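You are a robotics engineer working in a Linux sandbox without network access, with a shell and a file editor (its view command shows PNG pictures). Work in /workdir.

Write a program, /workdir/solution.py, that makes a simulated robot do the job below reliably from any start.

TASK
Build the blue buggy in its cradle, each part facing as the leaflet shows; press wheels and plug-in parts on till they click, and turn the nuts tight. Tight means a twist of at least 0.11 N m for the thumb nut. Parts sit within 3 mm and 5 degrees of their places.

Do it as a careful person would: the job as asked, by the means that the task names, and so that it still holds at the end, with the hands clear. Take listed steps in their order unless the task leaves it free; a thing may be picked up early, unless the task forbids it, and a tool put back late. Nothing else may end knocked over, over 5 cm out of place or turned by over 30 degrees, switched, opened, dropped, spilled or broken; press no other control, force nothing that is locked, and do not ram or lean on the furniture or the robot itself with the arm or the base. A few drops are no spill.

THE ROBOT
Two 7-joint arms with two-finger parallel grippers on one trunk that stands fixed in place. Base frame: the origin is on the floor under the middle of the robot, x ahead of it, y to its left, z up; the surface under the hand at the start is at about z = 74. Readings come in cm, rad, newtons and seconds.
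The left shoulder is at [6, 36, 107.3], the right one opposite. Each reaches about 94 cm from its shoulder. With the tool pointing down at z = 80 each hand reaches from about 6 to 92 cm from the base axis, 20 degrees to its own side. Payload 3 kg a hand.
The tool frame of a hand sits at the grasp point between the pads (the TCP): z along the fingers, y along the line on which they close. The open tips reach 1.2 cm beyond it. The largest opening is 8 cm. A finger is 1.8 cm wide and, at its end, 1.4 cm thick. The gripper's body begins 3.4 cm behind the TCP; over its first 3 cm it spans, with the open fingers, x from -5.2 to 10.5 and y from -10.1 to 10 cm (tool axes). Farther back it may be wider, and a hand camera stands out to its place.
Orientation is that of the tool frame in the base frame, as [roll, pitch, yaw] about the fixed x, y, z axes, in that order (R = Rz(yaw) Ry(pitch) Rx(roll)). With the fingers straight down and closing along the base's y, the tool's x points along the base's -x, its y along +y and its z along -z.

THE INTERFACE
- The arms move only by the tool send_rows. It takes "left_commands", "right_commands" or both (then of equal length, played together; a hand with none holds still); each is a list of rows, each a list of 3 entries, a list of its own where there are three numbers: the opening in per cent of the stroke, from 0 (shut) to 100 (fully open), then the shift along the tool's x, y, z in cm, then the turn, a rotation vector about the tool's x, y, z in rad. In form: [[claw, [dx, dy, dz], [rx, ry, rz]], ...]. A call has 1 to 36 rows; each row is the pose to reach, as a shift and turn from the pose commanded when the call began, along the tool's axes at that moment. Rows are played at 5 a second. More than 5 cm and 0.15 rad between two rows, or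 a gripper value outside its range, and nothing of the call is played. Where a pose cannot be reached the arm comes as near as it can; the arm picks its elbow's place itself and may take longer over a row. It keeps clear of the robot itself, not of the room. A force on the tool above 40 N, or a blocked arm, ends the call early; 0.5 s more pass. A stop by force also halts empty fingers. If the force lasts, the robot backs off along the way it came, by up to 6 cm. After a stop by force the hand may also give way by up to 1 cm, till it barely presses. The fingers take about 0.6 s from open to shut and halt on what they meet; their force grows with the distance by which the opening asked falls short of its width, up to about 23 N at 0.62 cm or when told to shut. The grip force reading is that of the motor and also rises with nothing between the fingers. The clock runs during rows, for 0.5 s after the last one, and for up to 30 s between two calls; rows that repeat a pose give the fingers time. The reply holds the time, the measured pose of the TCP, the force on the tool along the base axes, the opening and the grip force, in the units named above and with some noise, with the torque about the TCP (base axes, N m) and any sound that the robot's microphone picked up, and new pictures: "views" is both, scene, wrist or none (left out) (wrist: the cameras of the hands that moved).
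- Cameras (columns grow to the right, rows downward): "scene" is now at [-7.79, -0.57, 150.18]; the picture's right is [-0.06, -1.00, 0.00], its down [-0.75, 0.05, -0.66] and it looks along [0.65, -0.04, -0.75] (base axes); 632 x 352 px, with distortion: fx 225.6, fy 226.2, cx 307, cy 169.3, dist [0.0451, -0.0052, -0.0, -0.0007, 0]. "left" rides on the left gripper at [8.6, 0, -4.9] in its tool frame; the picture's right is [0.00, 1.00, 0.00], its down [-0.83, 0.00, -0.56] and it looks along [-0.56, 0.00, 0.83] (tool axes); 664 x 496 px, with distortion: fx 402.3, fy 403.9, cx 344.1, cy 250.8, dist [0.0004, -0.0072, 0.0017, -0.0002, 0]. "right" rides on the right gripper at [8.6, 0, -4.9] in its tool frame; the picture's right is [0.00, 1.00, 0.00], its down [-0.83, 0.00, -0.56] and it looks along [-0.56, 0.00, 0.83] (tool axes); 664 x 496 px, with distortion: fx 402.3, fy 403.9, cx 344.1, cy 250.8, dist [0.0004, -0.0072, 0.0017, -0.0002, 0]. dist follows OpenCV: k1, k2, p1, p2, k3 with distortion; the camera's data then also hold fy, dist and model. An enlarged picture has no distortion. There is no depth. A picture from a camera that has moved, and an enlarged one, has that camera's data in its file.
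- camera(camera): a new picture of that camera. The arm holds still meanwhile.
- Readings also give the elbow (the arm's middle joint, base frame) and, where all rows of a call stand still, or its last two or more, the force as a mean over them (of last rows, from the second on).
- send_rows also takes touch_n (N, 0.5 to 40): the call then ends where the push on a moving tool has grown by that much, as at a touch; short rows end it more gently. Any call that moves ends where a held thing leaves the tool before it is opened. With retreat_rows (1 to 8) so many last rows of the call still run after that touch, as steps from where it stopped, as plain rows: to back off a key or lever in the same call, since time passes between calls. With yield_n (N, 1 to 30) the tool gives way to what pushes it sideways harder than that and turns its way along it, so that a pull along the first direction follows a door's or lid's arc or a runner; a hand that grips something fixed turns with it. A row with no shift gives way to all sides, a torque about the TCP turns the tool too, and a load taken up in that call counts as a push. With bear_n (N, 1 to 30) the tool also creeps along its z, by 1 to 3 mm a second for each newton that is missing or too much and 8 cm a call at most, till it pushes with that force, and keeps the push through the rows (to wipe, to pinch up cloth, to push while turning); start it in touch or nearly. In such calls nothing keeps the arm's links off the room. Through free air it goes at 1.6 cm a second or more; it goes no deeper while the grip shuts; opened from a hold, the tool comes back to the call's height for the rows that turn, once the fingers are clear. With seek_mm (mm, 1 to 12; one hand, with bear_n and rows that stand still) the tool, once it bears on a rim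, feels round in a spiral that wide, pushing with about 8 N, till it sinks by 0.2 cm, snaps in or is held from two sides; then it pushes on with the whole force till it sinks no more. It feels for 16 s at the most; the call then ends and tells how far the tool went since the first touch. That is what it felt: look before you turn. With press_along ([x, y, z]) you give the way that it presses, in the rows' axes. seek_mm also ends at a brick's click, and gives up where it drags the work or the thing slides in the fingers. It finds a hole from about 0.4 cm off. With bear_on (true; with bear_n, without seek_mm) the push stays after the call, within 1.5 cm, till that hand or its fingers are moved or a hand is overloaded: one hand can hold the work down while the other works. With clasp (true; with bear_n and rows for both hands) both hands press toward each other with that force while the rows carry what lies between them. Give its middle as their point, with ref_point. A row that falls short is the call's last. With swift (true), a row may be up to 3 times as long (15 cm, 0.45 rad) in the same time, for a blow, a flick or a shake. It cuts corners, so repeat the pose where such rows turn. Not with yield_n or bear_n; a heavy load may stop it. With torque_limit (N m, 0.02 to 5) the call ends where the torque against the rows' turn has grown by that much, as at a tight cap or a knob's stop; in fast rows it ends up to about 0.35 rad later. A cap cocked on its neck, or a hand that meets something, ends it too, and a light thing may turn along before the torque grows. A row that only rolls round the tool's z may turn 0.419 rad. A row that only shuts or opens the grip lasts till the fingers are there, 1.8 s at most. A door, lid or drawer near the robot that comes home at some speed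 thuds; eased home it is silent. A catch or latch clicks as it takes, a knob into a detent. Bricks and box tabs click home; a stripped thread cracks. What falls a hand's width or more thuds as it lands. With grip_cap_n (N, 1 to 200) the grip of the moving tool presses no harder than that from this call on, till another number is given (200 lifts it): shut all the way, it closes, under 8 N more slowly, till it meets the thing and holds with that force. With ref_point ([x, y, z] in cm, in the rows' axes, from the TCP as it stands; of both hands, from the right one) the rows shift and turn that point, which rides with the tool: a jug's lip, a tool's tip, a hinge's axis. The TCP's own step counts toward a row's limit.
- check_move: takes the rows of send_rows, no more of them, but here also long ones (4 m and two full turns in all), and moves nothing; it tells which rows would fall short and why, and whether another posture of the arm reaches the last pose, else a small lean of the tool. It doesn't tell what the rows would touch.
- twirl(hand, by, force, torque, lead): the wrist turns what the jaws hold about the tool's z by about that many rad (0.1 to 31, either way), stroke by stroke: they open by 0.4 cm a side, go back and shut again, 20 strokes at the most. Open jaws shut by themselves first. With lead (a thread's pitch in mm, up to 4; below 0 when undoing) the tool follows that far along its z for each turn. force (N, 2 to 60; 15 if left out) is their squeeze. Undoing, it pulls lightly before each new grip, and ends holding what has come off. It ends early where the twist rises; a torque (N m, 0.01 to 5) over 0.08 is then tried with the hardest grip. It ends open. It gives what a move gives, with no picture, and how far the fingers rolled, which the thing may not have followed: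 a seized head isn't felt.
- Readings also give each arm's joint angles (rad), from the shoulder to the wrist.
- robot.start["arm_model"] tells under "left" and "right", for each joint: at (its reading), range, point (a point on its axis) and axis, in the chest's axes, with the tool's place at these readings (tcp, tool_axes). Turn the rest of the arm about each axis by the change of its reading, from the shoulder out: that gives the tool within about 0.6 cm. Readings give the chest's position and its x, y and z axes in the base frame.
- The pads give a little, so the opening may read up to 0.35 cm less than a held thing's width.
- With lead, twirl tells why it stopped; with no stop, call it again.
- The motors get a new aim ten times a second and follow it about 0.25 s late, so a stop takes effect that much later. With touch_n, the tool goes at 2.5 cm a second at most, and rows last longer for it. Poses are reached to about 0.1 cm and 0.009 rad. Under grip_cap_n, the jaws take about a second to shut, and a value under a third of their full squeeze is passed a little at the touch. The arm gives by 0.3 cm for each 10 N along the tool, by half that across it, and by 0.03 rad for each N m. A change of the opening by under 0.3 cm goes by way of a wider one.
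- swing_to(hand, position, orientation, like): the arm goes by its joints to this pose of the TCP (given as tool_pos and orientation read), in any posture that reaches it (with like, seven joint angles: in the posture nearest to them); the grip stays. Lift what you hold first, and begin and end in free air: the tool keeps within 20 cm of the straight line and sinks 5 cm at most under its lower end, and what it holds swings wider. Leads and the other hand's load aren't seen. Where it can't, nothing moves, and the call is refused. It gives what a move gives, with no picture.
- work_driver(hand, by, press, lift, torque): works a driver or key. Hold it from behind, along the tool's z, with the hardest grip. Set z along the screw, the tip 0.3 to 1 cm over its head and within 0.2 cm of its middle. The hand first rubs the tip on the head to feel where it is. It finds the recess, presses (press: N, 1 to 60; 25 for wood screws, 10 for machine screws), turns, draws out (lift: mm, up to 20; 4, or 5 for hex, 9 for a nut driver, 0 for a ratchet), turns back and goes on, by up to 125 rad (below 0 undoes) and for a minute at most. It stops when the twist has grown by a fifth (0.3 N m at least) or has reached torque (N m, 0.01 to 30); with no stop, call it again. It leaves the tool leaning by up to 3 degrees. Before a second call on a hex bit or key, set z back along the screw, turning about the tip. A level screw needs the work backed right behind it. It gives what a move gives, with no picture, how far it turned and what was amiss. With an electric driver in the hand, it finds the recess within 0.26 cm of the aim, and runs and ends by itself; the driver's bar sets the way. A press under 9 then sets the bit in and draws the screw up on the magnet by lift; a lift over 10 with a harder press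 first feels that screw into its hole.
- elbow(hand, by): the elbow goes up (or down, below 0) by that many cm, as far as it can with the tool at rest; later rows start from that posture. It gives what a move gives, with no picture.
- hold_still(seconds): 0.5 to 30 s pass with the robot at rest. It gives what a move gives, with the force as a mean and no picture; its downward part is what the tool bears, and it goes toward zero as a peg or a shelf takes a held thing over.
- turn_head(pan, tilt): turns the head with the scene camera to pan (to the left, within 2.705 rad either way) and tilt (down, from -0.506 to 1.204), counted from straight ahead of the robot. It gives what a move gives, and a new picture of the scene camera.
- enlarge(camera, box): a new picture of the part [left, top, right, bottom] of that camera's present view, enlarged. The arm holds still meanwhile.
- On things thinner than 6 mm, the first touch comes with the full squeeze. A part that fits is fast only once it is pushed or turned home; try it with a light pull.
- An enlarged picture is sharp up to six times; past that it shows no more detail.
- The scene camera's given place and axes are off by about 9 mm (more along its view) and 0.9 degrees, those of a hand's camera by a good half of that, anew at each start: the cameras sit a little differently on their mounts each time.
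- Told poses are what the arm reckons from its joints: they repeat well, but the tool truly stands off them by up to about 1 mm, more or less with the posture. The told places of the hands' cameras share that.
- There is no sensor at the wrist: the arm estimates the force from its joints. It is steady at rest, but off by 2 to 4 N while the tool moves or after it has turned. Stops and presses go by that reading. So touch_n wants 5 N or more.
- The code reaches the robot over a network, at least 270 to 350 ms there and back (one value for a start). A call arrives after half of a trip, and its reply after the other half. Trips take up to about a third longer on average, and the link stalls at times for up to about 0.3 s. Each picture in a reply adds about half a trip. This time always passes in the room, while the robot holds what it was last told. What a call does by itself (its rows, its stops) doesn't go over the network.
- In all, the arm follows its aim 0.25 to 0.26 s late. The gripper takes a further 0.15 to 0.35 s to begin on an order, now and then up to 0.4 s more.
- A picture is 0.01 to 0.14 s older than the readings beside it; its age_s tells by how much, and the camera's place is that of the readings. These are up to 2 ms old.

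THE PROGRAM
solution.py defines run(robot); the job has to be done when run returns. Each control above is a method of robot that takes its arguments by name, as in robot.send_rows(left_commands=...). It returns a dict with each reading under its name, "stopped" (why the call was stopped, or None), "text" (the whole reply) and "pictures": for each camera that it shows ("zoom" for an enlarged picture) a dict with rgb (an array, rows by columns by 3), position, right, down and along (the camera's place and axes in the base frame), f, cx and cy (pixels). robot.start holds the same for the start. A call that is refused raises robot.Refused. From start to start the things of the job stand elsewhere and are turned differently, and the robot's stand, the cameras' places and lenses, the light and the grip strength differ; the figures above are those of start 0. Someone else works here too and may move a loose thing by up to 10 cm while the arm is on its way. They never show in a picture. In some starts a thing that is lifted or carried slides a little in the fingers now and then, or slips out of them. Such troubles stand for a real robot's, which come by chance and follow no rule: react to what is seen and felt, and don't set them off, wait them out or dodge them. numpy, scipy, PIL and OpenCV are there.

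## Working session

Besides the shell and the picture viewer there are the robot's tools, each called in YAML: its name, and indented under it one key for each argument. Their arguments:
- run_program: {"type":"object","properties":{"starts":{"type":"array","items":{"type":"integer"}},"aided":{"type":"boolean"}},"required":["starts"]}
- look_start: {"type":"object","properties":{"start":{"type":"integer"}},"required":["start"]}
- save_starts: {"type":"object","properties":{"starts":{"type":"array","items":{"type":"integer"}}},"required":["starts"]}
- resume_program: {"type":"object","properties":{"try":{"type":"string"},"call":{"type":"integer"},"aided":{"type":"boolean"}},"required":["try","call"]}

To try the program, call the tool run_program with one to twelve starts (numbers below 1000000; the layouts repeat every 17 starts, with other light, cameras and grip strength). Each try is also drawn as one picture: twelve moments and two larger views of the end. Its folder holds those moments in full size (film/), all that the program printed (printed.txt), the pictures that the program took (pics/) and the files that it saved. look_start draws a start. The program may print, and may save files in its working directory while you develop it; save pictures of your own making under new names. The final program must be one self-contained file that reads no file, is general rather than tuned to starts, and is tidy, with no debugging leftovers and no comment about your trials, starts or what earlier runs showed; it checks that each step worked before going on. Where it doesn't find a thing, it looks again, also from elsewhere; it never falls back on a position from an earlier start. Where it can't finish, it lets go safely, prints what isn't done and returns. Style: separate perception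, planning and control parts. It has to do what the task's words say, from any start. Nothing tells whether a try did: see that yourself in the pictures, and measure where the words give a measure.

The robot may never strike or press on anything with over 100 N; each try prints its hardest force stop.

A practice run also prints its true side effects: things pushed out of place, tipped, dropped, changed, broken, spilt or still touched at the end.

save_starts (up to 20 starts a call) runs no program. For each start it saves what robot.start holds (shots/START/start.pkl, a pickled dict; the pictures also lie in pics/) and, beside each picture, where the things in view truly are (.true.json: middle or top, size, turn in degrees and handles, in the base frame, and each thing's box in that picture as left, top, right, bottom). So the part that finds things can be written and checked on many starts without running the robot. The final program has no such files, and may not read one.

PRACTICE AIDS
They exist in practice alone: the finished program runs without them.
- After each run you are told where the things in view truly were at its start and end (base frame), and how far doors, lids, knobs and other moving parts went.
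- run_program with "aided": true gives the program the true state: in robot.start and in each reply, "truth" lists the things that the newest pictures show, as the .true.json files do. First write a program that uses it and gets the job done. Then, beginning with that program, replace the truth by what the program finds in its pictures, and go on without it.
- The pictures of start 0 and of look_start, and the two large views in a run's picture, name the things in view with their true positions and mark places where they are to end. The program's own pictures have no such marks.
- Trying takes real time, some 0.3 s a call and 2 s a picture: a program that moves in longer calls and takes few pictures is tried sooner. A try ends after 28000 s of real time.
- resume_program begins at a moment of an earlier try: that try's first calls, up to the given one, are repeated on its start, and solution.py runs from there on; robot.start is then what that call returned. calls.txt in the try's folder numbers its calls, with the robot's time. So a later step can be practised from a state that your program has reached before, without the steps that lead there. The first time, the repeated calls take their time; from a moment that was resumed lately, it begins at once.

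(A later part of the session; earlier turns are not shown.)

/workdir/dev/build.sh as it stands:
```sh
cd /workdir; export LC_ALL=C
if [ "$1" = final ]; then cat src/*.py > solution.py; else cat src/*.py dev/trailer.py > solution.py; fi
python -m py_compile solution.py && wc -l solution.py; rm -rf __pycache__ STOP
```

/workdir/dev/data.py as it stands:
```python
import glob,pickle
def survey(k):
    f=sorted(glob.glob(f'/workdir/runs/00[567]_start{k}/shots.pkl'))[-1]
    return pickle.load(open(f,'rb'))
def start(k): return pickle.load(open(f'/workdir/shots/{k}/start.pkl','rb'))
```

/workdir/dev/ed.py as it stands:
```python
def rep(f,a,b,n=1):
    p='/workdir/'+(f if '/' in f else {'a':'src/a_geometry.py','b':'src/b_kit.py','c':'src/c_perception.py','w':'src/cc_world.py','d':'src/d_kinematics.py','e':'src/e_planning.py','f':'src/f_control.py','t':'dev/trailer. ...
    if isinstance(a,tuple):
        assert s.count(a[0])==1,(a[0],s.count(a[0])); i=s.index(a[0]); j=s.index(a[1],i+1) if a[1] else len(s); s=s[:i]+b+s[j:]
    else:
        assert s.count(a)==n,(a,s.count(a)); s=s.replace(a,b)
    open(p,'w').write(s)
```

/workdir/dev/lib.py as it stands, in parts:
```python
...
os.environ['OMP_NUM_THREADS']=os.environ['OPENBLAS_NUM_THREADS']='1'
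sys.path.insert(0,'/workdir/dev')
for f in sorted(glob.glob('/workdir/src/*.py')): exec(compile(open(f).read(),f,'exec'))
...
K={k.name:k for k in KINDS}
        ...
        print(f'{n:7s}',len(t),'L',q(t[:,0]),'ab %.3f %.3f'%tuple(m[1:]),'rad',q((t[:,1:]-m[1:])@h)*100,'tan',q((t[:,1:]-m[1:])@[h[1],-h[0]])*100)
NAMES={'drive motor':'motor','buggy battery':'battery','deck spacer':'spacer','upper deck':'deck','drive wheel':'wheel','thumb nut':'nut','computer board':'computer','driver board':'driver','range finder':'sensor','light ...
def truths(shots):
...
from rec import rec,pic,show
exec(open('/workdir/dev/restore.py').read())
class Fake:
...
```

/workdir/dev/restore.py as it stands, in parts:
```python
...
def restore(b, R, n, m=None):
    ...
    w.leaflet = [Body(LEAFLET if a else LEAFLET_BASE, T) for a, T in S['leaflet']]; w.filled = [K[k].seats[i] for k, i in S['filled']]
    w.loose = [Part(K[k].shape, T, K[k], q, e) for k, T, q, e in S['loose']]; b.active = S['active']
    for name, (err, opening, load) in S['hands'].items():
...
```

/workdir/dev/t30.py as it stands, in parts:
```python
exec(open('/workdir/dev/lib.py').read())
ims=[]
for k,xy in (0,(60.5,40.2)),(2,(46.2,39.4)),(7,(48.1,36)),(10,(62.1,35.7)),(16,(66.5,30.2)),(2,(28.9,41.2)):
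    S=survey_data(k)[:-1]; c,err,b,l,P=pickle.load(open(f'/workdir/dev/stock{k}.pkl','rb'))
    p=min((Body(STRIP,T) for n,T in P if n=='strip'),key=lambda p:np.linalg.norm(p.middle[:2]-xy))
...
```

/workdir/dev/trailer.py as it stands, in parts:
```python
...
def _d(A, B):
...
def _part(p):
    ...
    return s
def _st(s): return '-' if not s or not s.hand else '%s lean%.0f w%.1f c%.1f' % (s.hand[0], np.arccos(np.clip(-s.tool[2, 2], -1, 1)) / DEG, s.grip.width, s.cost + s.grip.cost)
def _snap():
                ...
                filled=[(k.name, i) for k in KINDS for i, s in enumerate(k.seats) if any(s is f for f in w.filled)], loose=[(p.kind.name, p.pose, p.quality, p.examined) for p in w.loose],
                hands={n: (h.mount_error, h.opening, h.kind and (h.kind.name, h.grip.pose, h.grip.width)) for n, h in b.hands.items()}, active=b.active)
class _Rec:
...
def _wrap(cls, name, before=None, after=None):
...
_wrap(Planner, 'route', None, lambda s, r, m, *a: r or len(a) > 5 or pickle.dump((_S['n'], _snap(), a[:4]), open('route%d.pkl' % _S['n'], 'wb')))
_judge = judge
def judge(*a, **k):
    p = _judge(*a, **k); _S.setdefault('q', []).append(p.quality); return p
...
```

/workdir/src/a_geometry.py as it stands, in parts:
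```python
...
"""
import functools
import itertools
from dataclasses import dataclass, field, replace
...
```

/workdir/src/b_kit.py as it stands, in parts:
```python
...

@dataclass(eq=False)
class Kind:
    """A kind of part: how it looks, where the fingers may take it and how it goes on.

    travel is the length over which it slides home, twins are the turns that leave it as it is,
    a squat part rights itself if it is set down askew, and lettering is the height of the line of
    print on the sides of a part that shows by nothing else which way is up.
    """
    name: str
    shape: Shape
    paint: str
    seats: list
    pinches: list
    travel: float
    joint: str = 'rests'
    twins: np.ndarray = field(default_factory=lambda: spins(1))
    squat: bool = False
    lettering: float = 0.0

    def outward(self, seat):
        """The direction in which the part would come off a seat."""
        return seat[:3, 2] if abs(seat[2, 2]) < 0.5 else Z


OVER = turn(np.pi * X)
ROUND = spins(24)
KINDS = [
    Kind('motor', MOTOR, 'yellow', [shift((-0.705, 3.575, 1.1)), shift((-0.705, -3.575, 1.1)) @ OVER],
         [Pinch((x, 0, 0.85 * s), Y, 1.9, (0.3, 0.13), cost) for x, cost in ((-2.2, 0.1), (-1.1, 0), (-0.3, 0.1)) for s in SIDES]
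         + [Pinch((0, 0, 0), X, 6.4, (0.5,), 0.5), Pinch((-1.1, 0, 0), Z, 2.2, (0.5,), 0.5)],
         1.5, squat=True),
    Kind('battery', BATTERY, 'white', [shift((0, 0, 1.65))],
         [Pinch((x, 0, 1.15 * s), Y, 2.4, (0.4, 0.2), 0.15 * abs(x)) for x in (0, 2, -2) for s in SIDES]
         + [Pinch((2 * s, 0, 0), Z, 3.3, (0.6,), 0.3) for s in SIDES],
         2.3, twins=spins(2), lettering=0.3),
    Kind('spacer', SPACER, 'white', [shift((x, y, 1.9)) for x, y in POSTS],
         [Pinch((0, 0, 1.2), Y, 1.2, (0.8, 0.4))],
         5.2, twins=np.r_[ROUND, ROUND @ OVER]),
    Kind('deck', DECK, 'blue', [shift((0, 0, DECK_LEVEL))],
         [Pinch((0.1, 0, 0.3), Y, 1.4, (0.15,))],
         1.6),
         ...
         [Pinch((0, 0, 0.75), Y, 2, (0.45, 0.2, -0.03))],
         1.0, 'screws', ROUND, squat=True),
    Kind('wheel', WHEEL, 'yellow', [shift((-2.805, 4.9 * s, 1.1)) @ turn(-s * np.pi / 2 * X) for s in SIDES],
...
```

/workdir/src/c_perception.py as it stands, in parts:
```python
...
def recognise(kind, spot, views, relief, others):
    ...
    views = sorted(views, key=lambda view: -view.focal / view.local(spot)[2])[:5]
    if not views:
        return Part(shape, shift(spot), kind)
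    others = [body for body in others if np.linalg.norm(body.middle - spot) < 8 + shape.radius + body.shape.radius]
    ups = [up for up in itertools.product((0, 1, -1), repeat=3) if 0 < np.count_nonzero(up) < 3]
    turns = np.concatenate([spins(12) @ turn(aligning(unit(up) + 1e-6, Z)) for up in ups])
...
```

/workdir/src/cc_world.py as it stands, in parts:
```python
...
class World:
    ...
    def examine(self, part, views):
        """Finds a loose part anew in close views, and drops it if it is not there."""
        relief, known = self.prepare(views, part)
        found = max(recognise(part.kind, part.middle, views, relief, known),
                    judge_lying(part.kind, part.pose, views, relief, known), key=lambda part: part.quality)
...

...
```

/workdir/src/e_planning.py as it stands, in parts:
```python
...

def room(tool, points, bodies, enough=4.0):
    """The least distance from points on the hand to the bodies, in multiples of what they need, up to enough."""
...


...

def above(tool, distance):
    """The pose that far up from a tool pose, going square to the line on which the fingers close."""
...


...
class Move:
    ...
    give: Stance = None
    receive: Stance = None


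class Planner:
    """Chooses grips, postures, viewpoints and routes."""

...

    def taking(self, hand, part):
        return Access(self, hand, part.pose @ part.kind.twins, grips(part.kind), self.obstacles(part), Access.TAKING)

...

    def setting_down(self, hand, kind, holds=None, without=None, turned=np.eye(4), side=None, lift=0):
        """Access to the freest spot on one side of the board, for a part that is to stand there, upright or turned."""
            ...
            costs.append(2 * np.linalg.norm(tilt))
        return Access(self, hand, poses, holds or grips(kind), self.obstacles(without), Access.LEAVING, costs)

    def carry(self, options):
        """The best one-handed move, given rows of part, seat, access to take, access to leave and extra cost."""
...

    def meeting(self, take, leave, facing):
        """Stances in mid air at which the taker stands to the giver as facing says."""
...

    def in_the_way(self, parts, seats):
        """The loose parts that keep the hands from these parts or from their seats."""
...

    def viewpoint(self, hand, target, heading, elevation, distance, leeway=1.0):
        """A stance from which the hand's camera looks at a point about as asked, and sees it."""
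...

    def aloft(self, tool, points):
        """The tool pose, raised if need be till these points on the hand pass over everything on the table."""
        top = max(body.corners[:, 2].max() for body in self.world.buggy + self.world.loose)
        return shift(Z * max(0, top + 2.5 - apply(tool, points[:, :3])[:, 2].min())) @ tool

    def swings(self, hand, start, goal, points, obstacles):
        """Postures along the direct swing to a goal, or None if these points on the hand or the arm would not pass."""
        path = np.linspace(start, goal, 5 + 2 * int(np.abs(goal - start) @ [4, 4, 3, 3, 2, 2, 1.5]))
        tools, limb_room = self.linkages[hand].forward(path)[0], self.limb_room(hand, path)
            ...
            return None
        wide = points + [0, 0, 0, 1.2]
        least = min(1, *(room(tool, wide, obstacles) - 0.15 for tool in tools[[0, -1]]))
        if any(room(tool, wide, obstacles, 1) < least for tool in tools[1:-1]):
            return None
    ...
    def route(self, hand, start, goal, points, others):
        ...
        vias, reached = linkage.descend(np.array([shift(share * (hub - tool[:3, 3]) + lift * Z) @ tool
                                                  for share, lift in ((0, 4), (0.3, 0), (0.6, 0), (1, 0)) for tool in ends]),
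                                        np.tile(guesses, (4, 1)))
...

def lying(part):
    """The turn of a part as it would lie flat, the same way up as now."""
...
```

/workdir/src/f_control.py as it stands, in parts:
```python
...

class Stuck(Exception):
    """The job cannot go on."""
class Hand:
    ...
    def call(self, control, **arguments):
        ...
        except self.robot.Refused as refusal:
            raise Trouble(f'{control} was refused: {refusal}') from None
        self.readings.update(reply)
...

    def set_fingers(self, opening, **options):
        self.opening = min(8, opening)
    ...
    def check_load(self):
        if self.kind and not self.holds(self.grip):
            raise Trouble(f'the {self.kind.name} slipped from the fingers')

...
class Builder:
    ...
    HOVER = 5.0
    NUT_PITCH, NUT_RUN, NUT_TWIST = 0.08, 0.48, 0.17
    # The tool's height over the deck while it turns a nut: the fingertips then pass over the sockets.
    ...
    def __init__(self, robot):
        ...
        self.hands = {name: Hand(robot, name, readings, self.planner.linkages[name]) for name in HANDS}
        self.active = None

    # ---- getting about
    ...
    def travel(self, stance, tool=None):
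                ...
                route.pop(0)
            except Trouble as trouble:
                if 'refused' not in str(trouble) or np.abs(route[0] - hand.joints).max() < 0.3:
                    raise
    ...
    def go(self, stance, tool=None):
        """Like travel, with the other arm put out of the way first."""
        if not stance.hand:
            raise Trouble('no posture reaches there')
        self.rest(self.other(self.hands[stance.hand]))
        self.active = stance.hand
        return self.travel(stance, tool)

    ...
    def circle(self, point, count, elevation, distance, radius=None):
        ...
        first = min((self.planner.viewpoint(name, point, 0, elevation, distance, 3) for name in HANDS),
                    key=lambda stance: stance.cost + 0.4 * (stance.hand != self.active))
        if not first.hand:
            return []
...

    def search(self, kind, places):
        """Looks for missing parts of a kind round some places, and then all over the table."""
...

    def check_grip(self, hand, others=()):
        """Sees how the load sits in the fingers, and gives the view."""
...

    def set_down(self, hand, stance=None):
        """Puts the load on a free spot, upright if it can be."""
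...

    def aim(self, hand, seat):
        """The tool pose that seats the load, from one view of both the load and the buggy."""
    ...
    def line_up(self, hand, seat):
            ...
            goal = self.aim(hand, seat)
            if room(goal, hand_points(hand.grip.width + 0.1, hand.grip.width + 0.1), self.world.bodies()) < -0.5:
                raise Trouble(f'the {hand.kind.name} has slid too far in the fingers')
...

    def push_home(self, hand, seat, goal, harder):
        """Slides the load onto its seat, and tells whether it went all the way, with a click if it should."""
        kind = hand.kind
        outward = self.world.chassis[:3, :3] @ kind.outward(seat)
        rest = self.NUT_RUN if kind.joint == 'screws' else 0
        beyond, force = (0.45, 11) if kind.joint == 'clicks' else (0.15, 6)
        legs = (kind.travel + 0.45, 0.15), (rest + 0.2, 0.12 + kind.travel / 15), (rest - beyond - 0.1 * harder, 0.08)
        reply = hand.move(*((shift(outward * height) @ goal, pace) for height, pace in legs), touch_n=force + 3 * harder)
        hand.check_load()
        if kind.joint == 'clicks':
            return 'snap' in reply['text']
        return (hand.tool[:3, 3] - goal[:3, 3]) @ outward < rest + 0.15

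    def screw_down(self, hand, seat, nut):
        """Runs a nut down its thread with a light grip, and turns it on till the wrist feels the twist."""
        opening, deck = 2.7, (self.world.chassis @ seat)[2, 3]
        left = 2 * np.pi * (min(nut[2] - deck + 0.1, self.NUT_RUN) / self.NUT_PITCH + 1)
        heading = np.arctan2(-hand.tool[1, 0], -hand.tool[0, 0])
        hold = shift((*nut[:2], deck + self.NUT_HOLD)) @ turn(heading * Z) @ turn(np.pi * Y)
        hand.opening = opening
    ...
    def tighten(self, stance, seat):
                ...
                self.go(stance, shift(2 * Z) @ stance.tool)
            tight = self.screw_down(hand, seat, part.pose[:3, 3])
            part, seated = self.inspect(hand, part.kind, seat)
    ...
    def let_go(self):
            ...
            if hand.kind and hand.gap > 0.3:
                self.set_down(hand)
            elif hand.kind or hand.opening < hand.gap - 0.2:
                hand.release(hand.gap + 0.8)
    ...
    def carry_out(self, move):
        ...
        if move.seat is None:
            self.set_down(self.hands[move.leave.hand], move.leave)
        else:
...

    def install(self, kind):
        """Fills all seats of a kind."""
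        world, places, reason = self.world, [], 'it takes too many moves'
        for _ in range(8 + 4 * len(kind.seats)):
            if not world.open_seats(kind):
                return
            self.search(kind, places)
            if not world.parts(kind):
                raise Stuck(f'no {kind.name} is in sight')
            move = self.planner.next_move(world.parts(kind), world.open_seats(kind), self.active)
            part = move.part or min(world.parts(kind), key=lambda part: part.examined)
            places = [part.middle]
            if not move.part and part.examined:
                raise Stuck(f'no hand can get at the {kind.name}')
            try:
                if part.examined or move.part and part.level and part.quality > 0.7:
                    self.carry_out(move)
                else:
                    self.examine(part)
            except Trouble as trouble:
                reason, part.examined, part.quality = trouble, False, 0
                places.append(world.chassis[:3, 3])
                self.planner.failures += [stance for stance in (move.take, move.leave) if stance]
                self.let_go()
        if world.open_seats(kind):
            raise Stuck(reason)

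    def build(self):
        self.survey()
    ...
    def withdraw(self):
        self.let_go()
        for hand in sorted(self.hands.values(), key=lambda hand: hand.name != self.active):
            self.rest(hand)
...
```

```bash
cd /workdir; python - <<'E'
import sys; sys.path.insert(0,'/workdir/dev')
from ed import rep
rep('a','import functools\n','import copy\nimport functools\n')
rep('b',"[Pinch((0.1, 0, 0.3), Y, 1.4, (0.15,))],","[Pinch((0.1, 0, 0.3), Y, 1.4, (0.15,))] + [Pinch((0, 3.57 * s, -1.3), Y, 1.4, (0.5,), 0.5) for s in SIDES],")
rep('e',('def room(','@dataclass(eq=False)\nclass Grip'),'''def room(tool, points, bodies, limits=(-1, 4)):
    """The least distance from points on the hand to the bodies, in multiples of what they need, within limits."""
    least, needs, points = limits[1], points[:, 3], tool[:3, :3] @ points[:, :3].T + tool[:3, 3:]
    poses = np.array([body.pose for body in bodies])
    corners = poses[:, :3, :3] @ [body.shape.corners.T for body in bodies] + poses[:, :3, 3:]
    gaps = np.maximum(corners.min(2) - points.max(1), points.min(1) - corners.max(2)).max(1)
    for k in np.flatnonzero(gaps < least * needs.max()):
        shape, local = bodies[k].shape, poses[k, :3, :3].T @ (points - poses[k, :3, 3:])
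        near = np.maximum(shape.low[:, None] - local, local - shape.high[:, None]).max(0) < least * needs
        if near.any():
            least = min(least, (shape.distance(local.T[near]) / needs[near]).min())
            if least < limits[0]:
                return limits[0]
    return least


''')
rep('e',('@dataclass(eq=False)\nclass Stance','def above('),'''@dataclass(eq=False)
class Stance:
    """A hand at a tool pose, the arm's posture there, and how far the fingers open. It is false if there is none."""
    hand: str = None
    tool: np.ndarray = None
    joints: np.ndarray = None
    cost: float = np.inf
    grip: Grip = None
    opening: float = 8.0

    def __bool__(self):
        return bool(np.isfinite(self.cost))


class Access:
    """The ways in which one hand can take or leave a part at any one of several poses."""

    TAKING, LEAVING = (1.4, 0.7), (0.9, 0.45)

    def __init__(self, planner, hand, poses, holds, obstacles, costs=0.0, part=None, seat=None):
        self.planner, self.hand, self.holds, self.obstacles, self.part, self.seat = planner, hand, holds, obstacles, part, seat
        self.plays = self.TAKING if part else self.LEAVING
        self.tools = np.asarray(poses)[None] @ np.array([grip.pose for grip in holds])[:, None]
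        lean = np.arccos(np.clip(-self.tools[..., 2, 2], -1, 1))
        level, low_camera = np.abs(self.tools[..., 2, 1]) < 0.65, np.maximum(0, -self.tools[..., 2, 0])
        self.costs = np.where((lean < 72 * DEG) & level, lean ** 2 + low_camera ** 2 + costs, np.inf)
        self.bounds = self.costs.min(1)
        self.joints, self.unsolved = np.zeros((*self.costs.shape, 7)), np.isfinite(self.costs)
        self.best = functools.cache(self.choose)

    def solve(self, index):
        """Works out the arm's postures for one of the grips, and for its neighbours in the same go."""
        rows, columns = np.nonzero(self.unsolved)
        batch = np.argsort(np.abs(rows - index))[:120]
        batch = rows[batch], columns[batch]
        self.joints[batch], strain = self.planner.postures(self.hand, self.tools[batch])
        self.costs[batch] += strain
        self.unsolved[batch] = False

    def choose(self, index):
        """The best stance for one of the grips."""
        if self.unsolved[index].any():
            self.solve(index)
        grip, tools, costs, best = self.holds[index], self.tools[index], self.costs[index], Stance()
        for k in np.argsort(costs):
            for rank, play in enumerate(self.plays):
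                if costs[k] + 0.4 * rank < best.cost - 0.05:
                    opening = min(8, grip.width + play)
                    free = self.free_way(tools[k], hand_points(grip.width + 0.1, opening))
                    cost = costs[k] + 0.4 * rank + 0.12 * (4 - free) ** 2
                    if free > 1 and cost < best.cost:
                        best = Stance(self.hand, tools[k], self.joints[index, k], cost, grip, opening)
        return best

    def free_way(self, tool, points):
        """The least room that the hand has at a pose and on its way up from there."""
        free = 4
        for height in 0, 2, 5:
            if free > 1:
                free = room(above(tool, height), points, self.obstacles, (1, free))
        return free


''')
rep('e','''    receive: Stance = None
''','''    receive: Stance = None

    def __bool__(self):
        return self.part is not None
''')
rep('e',('    def taking(','    def setting_down('),'''    def takings(self, parts):
        return [Access(self, hand, part.pose @ part.kind.twins, grips(part.kind), self.obstacles(part), part=part)
                for part in parts for hand in HANDS]

    def seating(self, hand, kind, seat, without):
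        access = Access(self, hand, self.world.chassis @ seat @ kind.twins, grips(kind), self.obstacles(without), seat=seat)
        if kind.joint == 'screws':
            askew = [grip.pose[2, 2] > -np.cos(8 * DEG) for grip in grips(kind)]
            access.costs[askew] = access.bounds[askew] = np.inf
        return access

''')
rep('e',"self.obstacles(without), Access.LEAVING, costs)","self.obstacles(without), costs)")
rep('e',('    def carry(','    def meeting('),'''    def way_down(self, hand, load, grip):
        """A stance in which a hand gets rid of its load: upright if it can, and from as low as it can."""
        turns = np.eye(4), lying(load), pose(load.pose[:3, :3]), pose((OVER @ inverse(grip.pose))[:3, :3])
        for lift, turned in itertools.product((0, 0.5, 1.2, 2.5), turns):
            stances = (self.setting_down(hand, load.kind, [grip], None, turned, side, lift).best(0) for side in SIDES)
            if stance := cheapest(stances):
                return stance
        return Stance()

    def carry(self, takes, leaves, active=None):
        """The best move in which one hand takes a part and leaves it."""
        queue, best = [], Move()
        for take, leave in itertools.product(takes, leaves):
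            if take.hand == leave.hand:
                extras = np.array([grip.cost + 0.15 * (take.hand != active) for grip in take.holds])
                bounds = take.bounds + leave.bounds + extras
                queue += [(bounds[k], extras[k], k, take, leave) for k in np.flatnonzero(np.isfinite(bounds))]
        for bound, extra, k, take, leave in sorted(queue, key=lambda entry: entry[0]):
            if bound > 0.7 * best.cost - 0.2:
                break
            cost = extra + leave.best(k).cost
            if cost + take.bounds[k] < best.cost and cost + take.best(k).cost < best.cost:
                best = Move(take.part, take.best(k), leave.best(k), leave.seat, cost + take.best(k).cost)
        return best

    def to_free_spot(self, takes, side=None, upright=False):
        return cheapest([Move()] + [
            self.carry([take], [self.setting_down(take.hand, take.part.kind, None, take.part,
                                                  np.eye(4) if upright else lying(take.part), side)]) for take in takes])

    def from_hand_to_hand(self, takes, leaves):
        """A move in which one hand takes a part and the other leaves it."""
        for take, leave in itertools.product(takes, leaves):
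            if take.hand == leave.hand:
                continue
            firsts = [stance for stance in map(take.best, range(len(take.holds))) if stance.cost < 4]
            seconds = [stance for stance in map(leave.best, range(len(leave.holds) * bool(firsts))) if stance.cost < 4]
            twins = take.part.kind.twins
            pairs = [(a.cost + a.grip.cost + b.cost + b.grip.cost + facing[2, 2], a, b, facing)
                     for a, b in itertools.product(firsts, seconds)
                     for facing in inverse(a.grip.pose) @ twins[::max(1, len(twins) // 8)] @ b.grip.pose if facing[2, 2] < 0.05]
            for cost, a, b, facing in sorted(pairs, key=lambda pair: pair[0])[:8000]:
                giving = [Body(fingers(a.grip.width), np.eye(4)), Body(fingers(a.grip.width + 1), np.eye(4)), Body(PALM, np.eye(4))]
                points = hand_points(b.grip.width, b.grip.width + 1.2)
                if all(room(facing @ shift(-back * Z), points, giving, (1.5, 2)) > 1.5 for back in (0, 2, 5)):
                    give, receive = self.meeting(a, b, facing)
                    if give:
                        return Move(take.part, a, b, leave.seat, cost, give, receive)
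        return Move()

''')
rep('e',('    def in_the_way(','    def viewpoint('),'''    def onward(self, parts, seats, active=None):
        """The simplest move that brings one of these like parts to one of the seats, or nearer to that."""
        kind, takes = parts[0].kind, self.takings(parts)
        leaves = [self.seating(hand, kind, seat, parts[0] if len(parts) == 1 else None) for seat in seats for hand in HANDS]
        direct = self.carry(takes, leaves, active)
        if direct.cost < 6:
            return direct
        standing = {side: Part(kind.shape, shift(self.world.free_spot(kind.shape.radius, side) - Z * kind.shape.low[2]), kind)
                    for side in SIDES}
        costs = {side: self.carry(self.takings([there]), leaves).cost + 0.03 * np.linalg.norm(parts[0].middle - there.middle)
                 for side, there in standing.items()}
        side = min(costs, key=costs.get)
        if costs[side] >= direct.cost - 2:
            return direct
        return (self.to_free_spot(takes, side, upright=True)
                or self.from_hand_to_hand(takes, leaves + [self.setting_down(hand, kind) for hand in HANDS])
                or direct or self.to_free_spot(takes, side))

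    def clearing(self, parts, seats):
        """A move that takes away a loose part which keeps the hands from these parts or from their seats."""
        bare = copy.copy(self)
        bare.world = copy.copy(self.world)
        bare.world.loose = []
        move = bare.onward(parts[:1], seats)
        stances = [stance for stance in (move.take, move.leave) if stance]
        return self.to_free_spot(self.takings([part for part in self.world.loose if part is not move.part and any(
            room(stance.tool, hand_points(stance.grip.width, stance.opening), [part]) < 2 for stance in stances)]))

    def next_move(self, parts, seats, active=None):
        return self.onward(parts, seats, active) or self.clearing(parts, seats)

''')
rep('e',('    def aloft(','    def swings('),'''    def aloft(self, tool, points):
        """The tool pose, raised if need be till these points on the hand are well over the parts and the buggy."""
        points = apply(tool, points[:, :3])
        top = max(body.corners[:, 2].max() for body in self.world.buggy + self.world.loose)
        over_buggy = np.abs(points[:, :2] - self.world.chassis[:2, 3]).max(1) < 11
        return shift(Z * np.max(np.where(over_buggy, top + 2.5, self.world.board[2, 3] + 3.3) - points[:, 2], initial=0)) @ tool

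''')
rep('e',"wide = points + [0, 0, 0, 1.2]","wide = points + [0, 0, 0, 1.7]")
rep('e',"room(tool, wide, obstacles, 1)","room(tool, wide, obstacles, (-1, 1))")
rep('e',"((0, 4), (0.3, 0)","((0, 6), (0.3, 0)")
rep('e','''def lying(part):''','''def cheapest(options):
    return min(options, key=lambda option: option.cost)


def lying(part):''')

# ---- control
rep('f','''class Stuck(Exception):''','''class Refusal(Trouble):
    """The robot would not carry out a call."""


class Slip(Trouble):
    """A part has left the fingers."""


class Stuck(Exception):''')
rep('f',"raise Trouble(f'{control} was refused","raise Refusal(f'{control} was refused")
rep('f',"raise Trouble(f'the {self.kind.name} slipped","raise Slip(f'the {self.kind.name} slipped")
rep('f','''            except Trouble as trouble:
                if 'refused' not in str(trouble) or np.abs''','''            except Refusal:
                if np.abs''')
rep('f','''    def set_fingers(''','''    def seek(self, direction, force):
        """Presses along a direction, and feels round for the way in."""
        return self.send([(self.opening, 0 * Z, 0 * Z)] * 8, bear_n=force, seek_mm=4,
                         press_along=(direction @ self.tool[:3, :3]).tolist())

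    def set_fingers(''')
rep('f',"        if not stance.hand:\n            raise Trouble('no posture","        if not stance:\n            raise Trouble('no posture")
rep('f',"        self.active = stance.hand\n","        self.stance = stance\n")
rep('f',"        self.active = None\n","        self.stance = Stance()\n")
rep('f',"(stance.hand != self.active))\n        if not first.hand:","(stance.hand != self.stance.hand))\n        if not first:")
rep('f',"hand.name != self.active","hand.name != self.stance.hand")
rep('f',('    def search(','    def check_grip('),'''    def review(self, views):
        if views:
            self.world.forget_absent(views)
            self.world.take_stock(views)

    def locate(self, kind, places):
        """Makes sure of the loose parts of a kind, after a look round places where things may have moved.

        While parts are missing, it looks over the whole table again, each time from elsewhere.
        """
        for k, place in enumerate(places):
            if all(np.linalg.norm((place - other)[:2]) > 10 for other in places[:k]):
                self.review(self.circle(np.r_[place[:2], TABLE_HEIGHT + 3], 3, 58 * DEG, 31))
        for veer, name in itertools.product((30, -30, 0), HANDS):
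            for part in self.world.parts(kind):
                if not (part.examined or part.upright and part.quality > 0.7):
                    self.world.examine(part, self.circle(part.middle, 2, 50 * DEG, 23, part.shape.radius + 3))
            if self.world.parts(kind) and not (places and self.world.missing(kind)):
                return
            self.review(self.sweep(name, veer))
        if not self.world.parts(kind):
            raise Stuck(f'no {kind.name} is in sight')

''')
rep('f',('    def set_down(','    def aim('),'''    def set_down(self, stance):
        """Puts a hand's load on the board, with allowance for how it has slid in the fingers."""
        hand, tool = self.go(stance), stance.tool
        hand.reach((shift(2.5 * Z) @ tool, 2.5))
        held = self.world.find_held(hand.load, hand.tool, hand.look())
        adjusted = nearest_twin(hand.kind, tool @ inverse(stance.grip.pose), held.pose) @ inverse(held.pose) @ hand.tool
        if held.quality > World.FAIR and room(adjusted, hand_points(stance.grip.width, stance.opening), self.world.bodies()) > 0:
            tool = adjusted
        hand.move((shift(0.8 * Z) @ tool, 0.5), (shift(-0.05 * Z) @ tool, 0.2), touch_n=9)
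        self.world.loose.append(hand.load)
        hand.release(stance.opening)
        self.rise(hand)

''')
rep('f',"            if room(goal, hand_points(hand.grip.width + 0.1, hand.grip.width + 0.1), self.world.bodies()) < -0.5:",
 "            if room(shift(hand.kind.thread * Z) @ goal, hand_points(hand.grip.width, hand.grip.width), self.world.bodies()) < -0.5:")
rep('f',('    def push_home(','    def screw_down('),'''    def push_home(self, hand, seat, goal, harder):
        """Slides the load onto its seat, and tells whether it went all the way, with a click if it should."""
        kind = hand.kind
        outward = self.world.chassis[:3, :3] @ kind.outward(seat)
        beyond, force = (0.45, 11) if kind.joint == 'clicks' else (0.15, 7)

        def home(reply):
            hand.check_load()
            if kind.joint == 'clicks':
                return 'snap' in reply['text']
            return (hand.tool[:3, 3] - goal[:3, 3]) @ outward < kind.thread + 0.17

        legs = (kind.travel + 0.45, 0.15), (kind.thread + 0.2, 0.12 + kind.travel / 15), (kind.thread - beyond - 0.1 * harder, 0.08)
        return (home(hand.move(*((shift(outward * height) @ goal, pace) for height, pace in legs), touch_n=force + 2 * harder))
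                or home(hand.seek(-outward, force + 2 * harder)))

''')
rep('f',"NUT_PITCH, NUT_RUN, NUT_TWIST = 0.08, 0.48, 0.17","NUT_PITCH, NUT_TWIST = 0.08, 0.17")
rep('f',"    def screw_down(self, hand, seat, nut):","    def screw_down(self, hand, seat, nut):")
rep('f',"(min(nut[2] - deck + 0.1, self.NUT_RUN) /","(min(nut.pose[2, 3] - deck + 0.15, nut.kind.thread) /")
rep('f',"shift((*nut[:2], deck","shift((*nut.pose[:2, 3], deck")
rep('f',"self.screw_down(hand, seat, part.pose[:3, 3])","self.screw_down(hand, seat, part)")
rep('b',"    lettering: float = 0.0\n","    lettering: float = 0.0\n    thread: float = 0.0\n")
rep('b',"'screws', ROUND, squat=True)","'screws', ROUND, squat=True, thread=0.48)")
rep('b',('    travel is the length','    """\n    name: str'),'''    travel is the length over which it goes home and thread the last of that, which takes turning.
    twins are the turns that leave it as it is. A squat part rights itself if it is set down askew.
    lettering is the height of the print on the sides of a part that has no other up and down.
''')
rep('f',"                self.set_down(hand)\n","                self.set_down(self.planner.way_down(hand.name, hand.load, hand.grip))\n")
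rep('f',"self.set_down(self.hands[move.leave.hand], move.leave)","self.set_down(move.leave)")
rep('f',('    def install(','    def build('),'''    def install(self, kind):
        """Fills all seats of a kind. After trouble it frees the hands, looks round and plans anew."""
        world, places, reason = self.world, [], 'it takes too many moves'
        for _ in range(8 + 3 * len(kind.seats)):
            move = Move()
            try:
                self.let_go()
                self.locate(kind, places)
                places = []
                move = self.planner.next_move(world.parts(kind), world.open_seats(kind), self.stance.hand)
                if not move:
                    raise Trouble(f'no hand can get at the {kind.name}')
                self.carry_out(move)
            except Trouble as trouble:
                reason = trouble
                for part in [move.part] if move else world.parts(kind):
                    part.examined, part.quality = False, 0
                    places.append(part.middle)
                if isinstance(trouble, Slip):
                    places += [hand.tool[:3, 3] for hand in self.hands.values() if hand.kind]
                else:
                    self.planner.failures.append(self.stance)
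            if not world.open_seats(kind):
                return
        raise Stuck(reason)

''')
rep('w','''        relief, known = self.prepare(views, part)
        found = max(''','''        if not views:
            return
        relief, known = self.prepare(views, part)
        found = max(''')
rep('t',"active=b.active","active=b.stance.hand")
rep('t',"'-' if not s or not s.hand","'-' if not s")
rep('t',"_judge = judge\n","_wrap(Hand, 'seek', lambda s, *a: s.tool, lambda s, r, m, *a: _say('  SEEK', _d(m, s.tool), r['text'].partition('head pan')[2].partition('\\n')[2][:300]))\n_judge = judge\n")
rep('dev/restore.py',"b.active = S['active']","b.stance = Stance(S['active'])")
E
cat > dev/t31.py <<'E'
"drop coverage: each kind on each face"
exec(open('/workdir/dev/lib.py').read())
k=15; c,err,b,l,P=pickle.load(open(f'/workdir/dev/stock{k}.pkl','rb')); rnd=np.random.default_rng(int(sys.argv[1]))
F={'motor':[Y,-Y],'battery':[Y,-Z,X],'spacer':[X,X],'deck':[-Z],'nut':[X,X,-Z],'wheel':[-Z,X],'computer':[-Z,Y,X],'driver':[-Z,Y,X,-X,(0,1,1.4),(1,0,-1),(0,1,-1)],'sensor':[X,-X,Y,-Z],'strip':[Y,-Z]}
for name in sys.argv[2:]:
  kind=K[name]
  for up in F[name]:
    w=World(c); w.leaflet=[Body(LEAFLET,l),Body(LEAFLET_BASE,l@inverse(LEAFLET_LEAN))]; i=KINDS.index(kind)
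    for kk in KINDS[:i]:
        for s in kk.seats: w.fill(kk,s)
    for s in kind.seats[1:]: w.fill(kind,s)
    w.loose=[Part(K[n].shape,T,K[n]) for n,T in P if KINDS.index(K[n])>i]; rel=Relief(w.fixtures(),c[:3,3])
    while True:
        T=shift(c[:3,3]+(rnd.uniform(-10,11),rnd.choice([-1,1])*rnd.uniform(14,28),0))@turn(Z*rnd.uniform(0,7))@turn(aligning(unit(up)+1e-6,Z))@shift(-kind.shape.middle)
        p=Part(kind.shape,rel.settle(kind.shape,T[None])[0],kind)
        if all(overlap(p,o)<-0.3 for o in w.loose+w.fixtures()[2:4]): break
    w.loose.append(p); pl=Planner(start_data(k),w); t=time.time(); out=[]
    for it in range(3):
        m=pl.next_move([p],w.open_seats(kind))
        if not m: out.append('NONE'); break
        L=lambda s:'%s%.0f/w%.1f'%(s.hand[0],np.arccos(np.clip(-s.tool[2,2],-1,1))/DEG,s.grip.width)
        out.append('%s%s>%s c%.1f %s'%('' if m.part is p else m.part.kind.name,L(m.take),L(m.leave),m.cost,'spot' if m.seat is None else 'SEAT'))
        if m.seat is not None: break
        m.part.pose=rel.settle(m.part.shape,levelled(m.part.shape,m.leave.tool@inverse(m.leave.grip.pose))[None])[0]
    print(name,np.array(up),out,'%.0fs'%(time.time()-t),flush=True)
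E
sh dev/build.sh; python dev/t31.py 1 motor battery spacer deck nut wheel strip > /tmp/a.txt 2>&1 & python dev/t31.py 1 computer driver sensor > /tmp/b.txt 2>&1; wait; cat /tmp/a.txt /tmp/b.txt
```

```text
2130 solution.py
motor [0. 1. 0.] ['r11/w6.4>r56/w6.4 c4.5 spot', 'r0/w1.9>r0/w1.9 c0.6 SEAT'] 4s
motor [-0. -1. -0.] ['l34/w2.2>r11/w1.9 c2.5 SEAT'] 5s
battery [0. 1. 0.] ['l0/w3.3>r11/w2.4 c1.3 SEAT'] 2s
battery [-0. -0. -1.] ['l0/w2.4>r0/w2.4 c-0.8 SEAT'] 2s
battery [1. 0. 0.] ['l67/w2.4>l23/w2.4 c3.3 SEAT'] 1s
spacer [1. 0. 0.] ['r22/w1.2>r68/w1.2 c3.8 SEAT'] 4s
spacer [1. 0. 0.] ['driverr11/w1.6>r11/w1.6 c0.3 spot', 'deckr0/w1.4>r0/w1.4 c0.5 spot', 'l0/w1.2>r23/w1.2 c0.8 SEAT'] 39s
deck [-0. -0. -1.] ['l0/w1.4>r0/w1.4 c-0.2 SEAT'] 0s
nut [1. 0. 0.] ['r19/w2.0>r56/w2.0 c5.9 spot', 'l0/w2.0>l0/w2.0 c0.5 SEAT'] 6s
nut [1. 0. 0.] ['r11/w2.0>r56/w2.0 c5.9 spot', 'r0/w2.0>r0/w2.0 c0.5 SEAT'] 6s
nut [-0. -0. -1.] ['l0/w2.0>r0/w2.0 c0.3 SEAT'] 3s
wheel [-0. -0. -1.] ['l0/w5.8>r45/w5.8 c1.6 SEAT'] 4s
wheel [1. 0. 0.] ['l27/w5.8>l23/w5.8 c1.3 SEAT'] 1s
strip [0. 1. 0.] ['l23/w5.6>r11/w1.1 c2.3 spot', 'r34/w5.6>r34/w5.6 c1.9 SEAT'] 12s
strip [-0. -0. -1.] ['l0/w1.1>r11/w5.6 c1.2 SEAT'] 2s
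computer [-0. -0. -1.] ['l11/w6.6>r0/w4.2 c-0.2 SEAT'] 1s
computer [0. 1. 0.] ['l56/w6.6>l34/w6.6 c3.7 SEAT'] 0s
computer [1. 0. 0.] ['r56/w4.2>r34/w4.2 c2.7 SEAT'] 0s
driver [-0. -0. -1.] ['l0/w1.2>r0/w1.6 c-0.7 SEAT'] 1s
driver [0. 1. 0.] ['l22/w4.4>l68/w4.4 c5.6 SEAT'] 0s
driver [1. 0. 0.] ['r34/w1.6>r56/w1.6 c3.4 SEAT'] 0s
driver [-1. -0. -0.] ['r22/w1.6>r67/w1.6 c4.4 SEAT'] 0s
driver [0.  1.  1.4] ['r24/w4.4>r11/w4.4 c2.2 SEAT'] 0s
driver [ 1  0 -1] ['l34/w3.4>r11/w1.6 c0.4 SEAT'] 2s
driver [ 0  1 -1] ['l11/w4.4>r0/w1.6 c0.2 SEAT'] 1s
sensor [1. 0. 0.] ['r22/w4.4>r68/w4.4 c3.7 spot', 'l11/w4.4>l11/w4.4 c0.9 SEAT'] 2s
sensor [-1. -0. -0.] ['l22/w4.4>l68/w4.4 c4.7 spot', 'r11/w4.4>r11/w4.4 c1.2 SEAT'] 2s
sensor [0. 1. 0.] ['r45/w1.5>r45/w1.5 c4.6 SEAT'] 0s
sensor [-0. -0. -1.] ['l0/w4.4>r0/w1.5 c0.3 SEAT'] 1s
```

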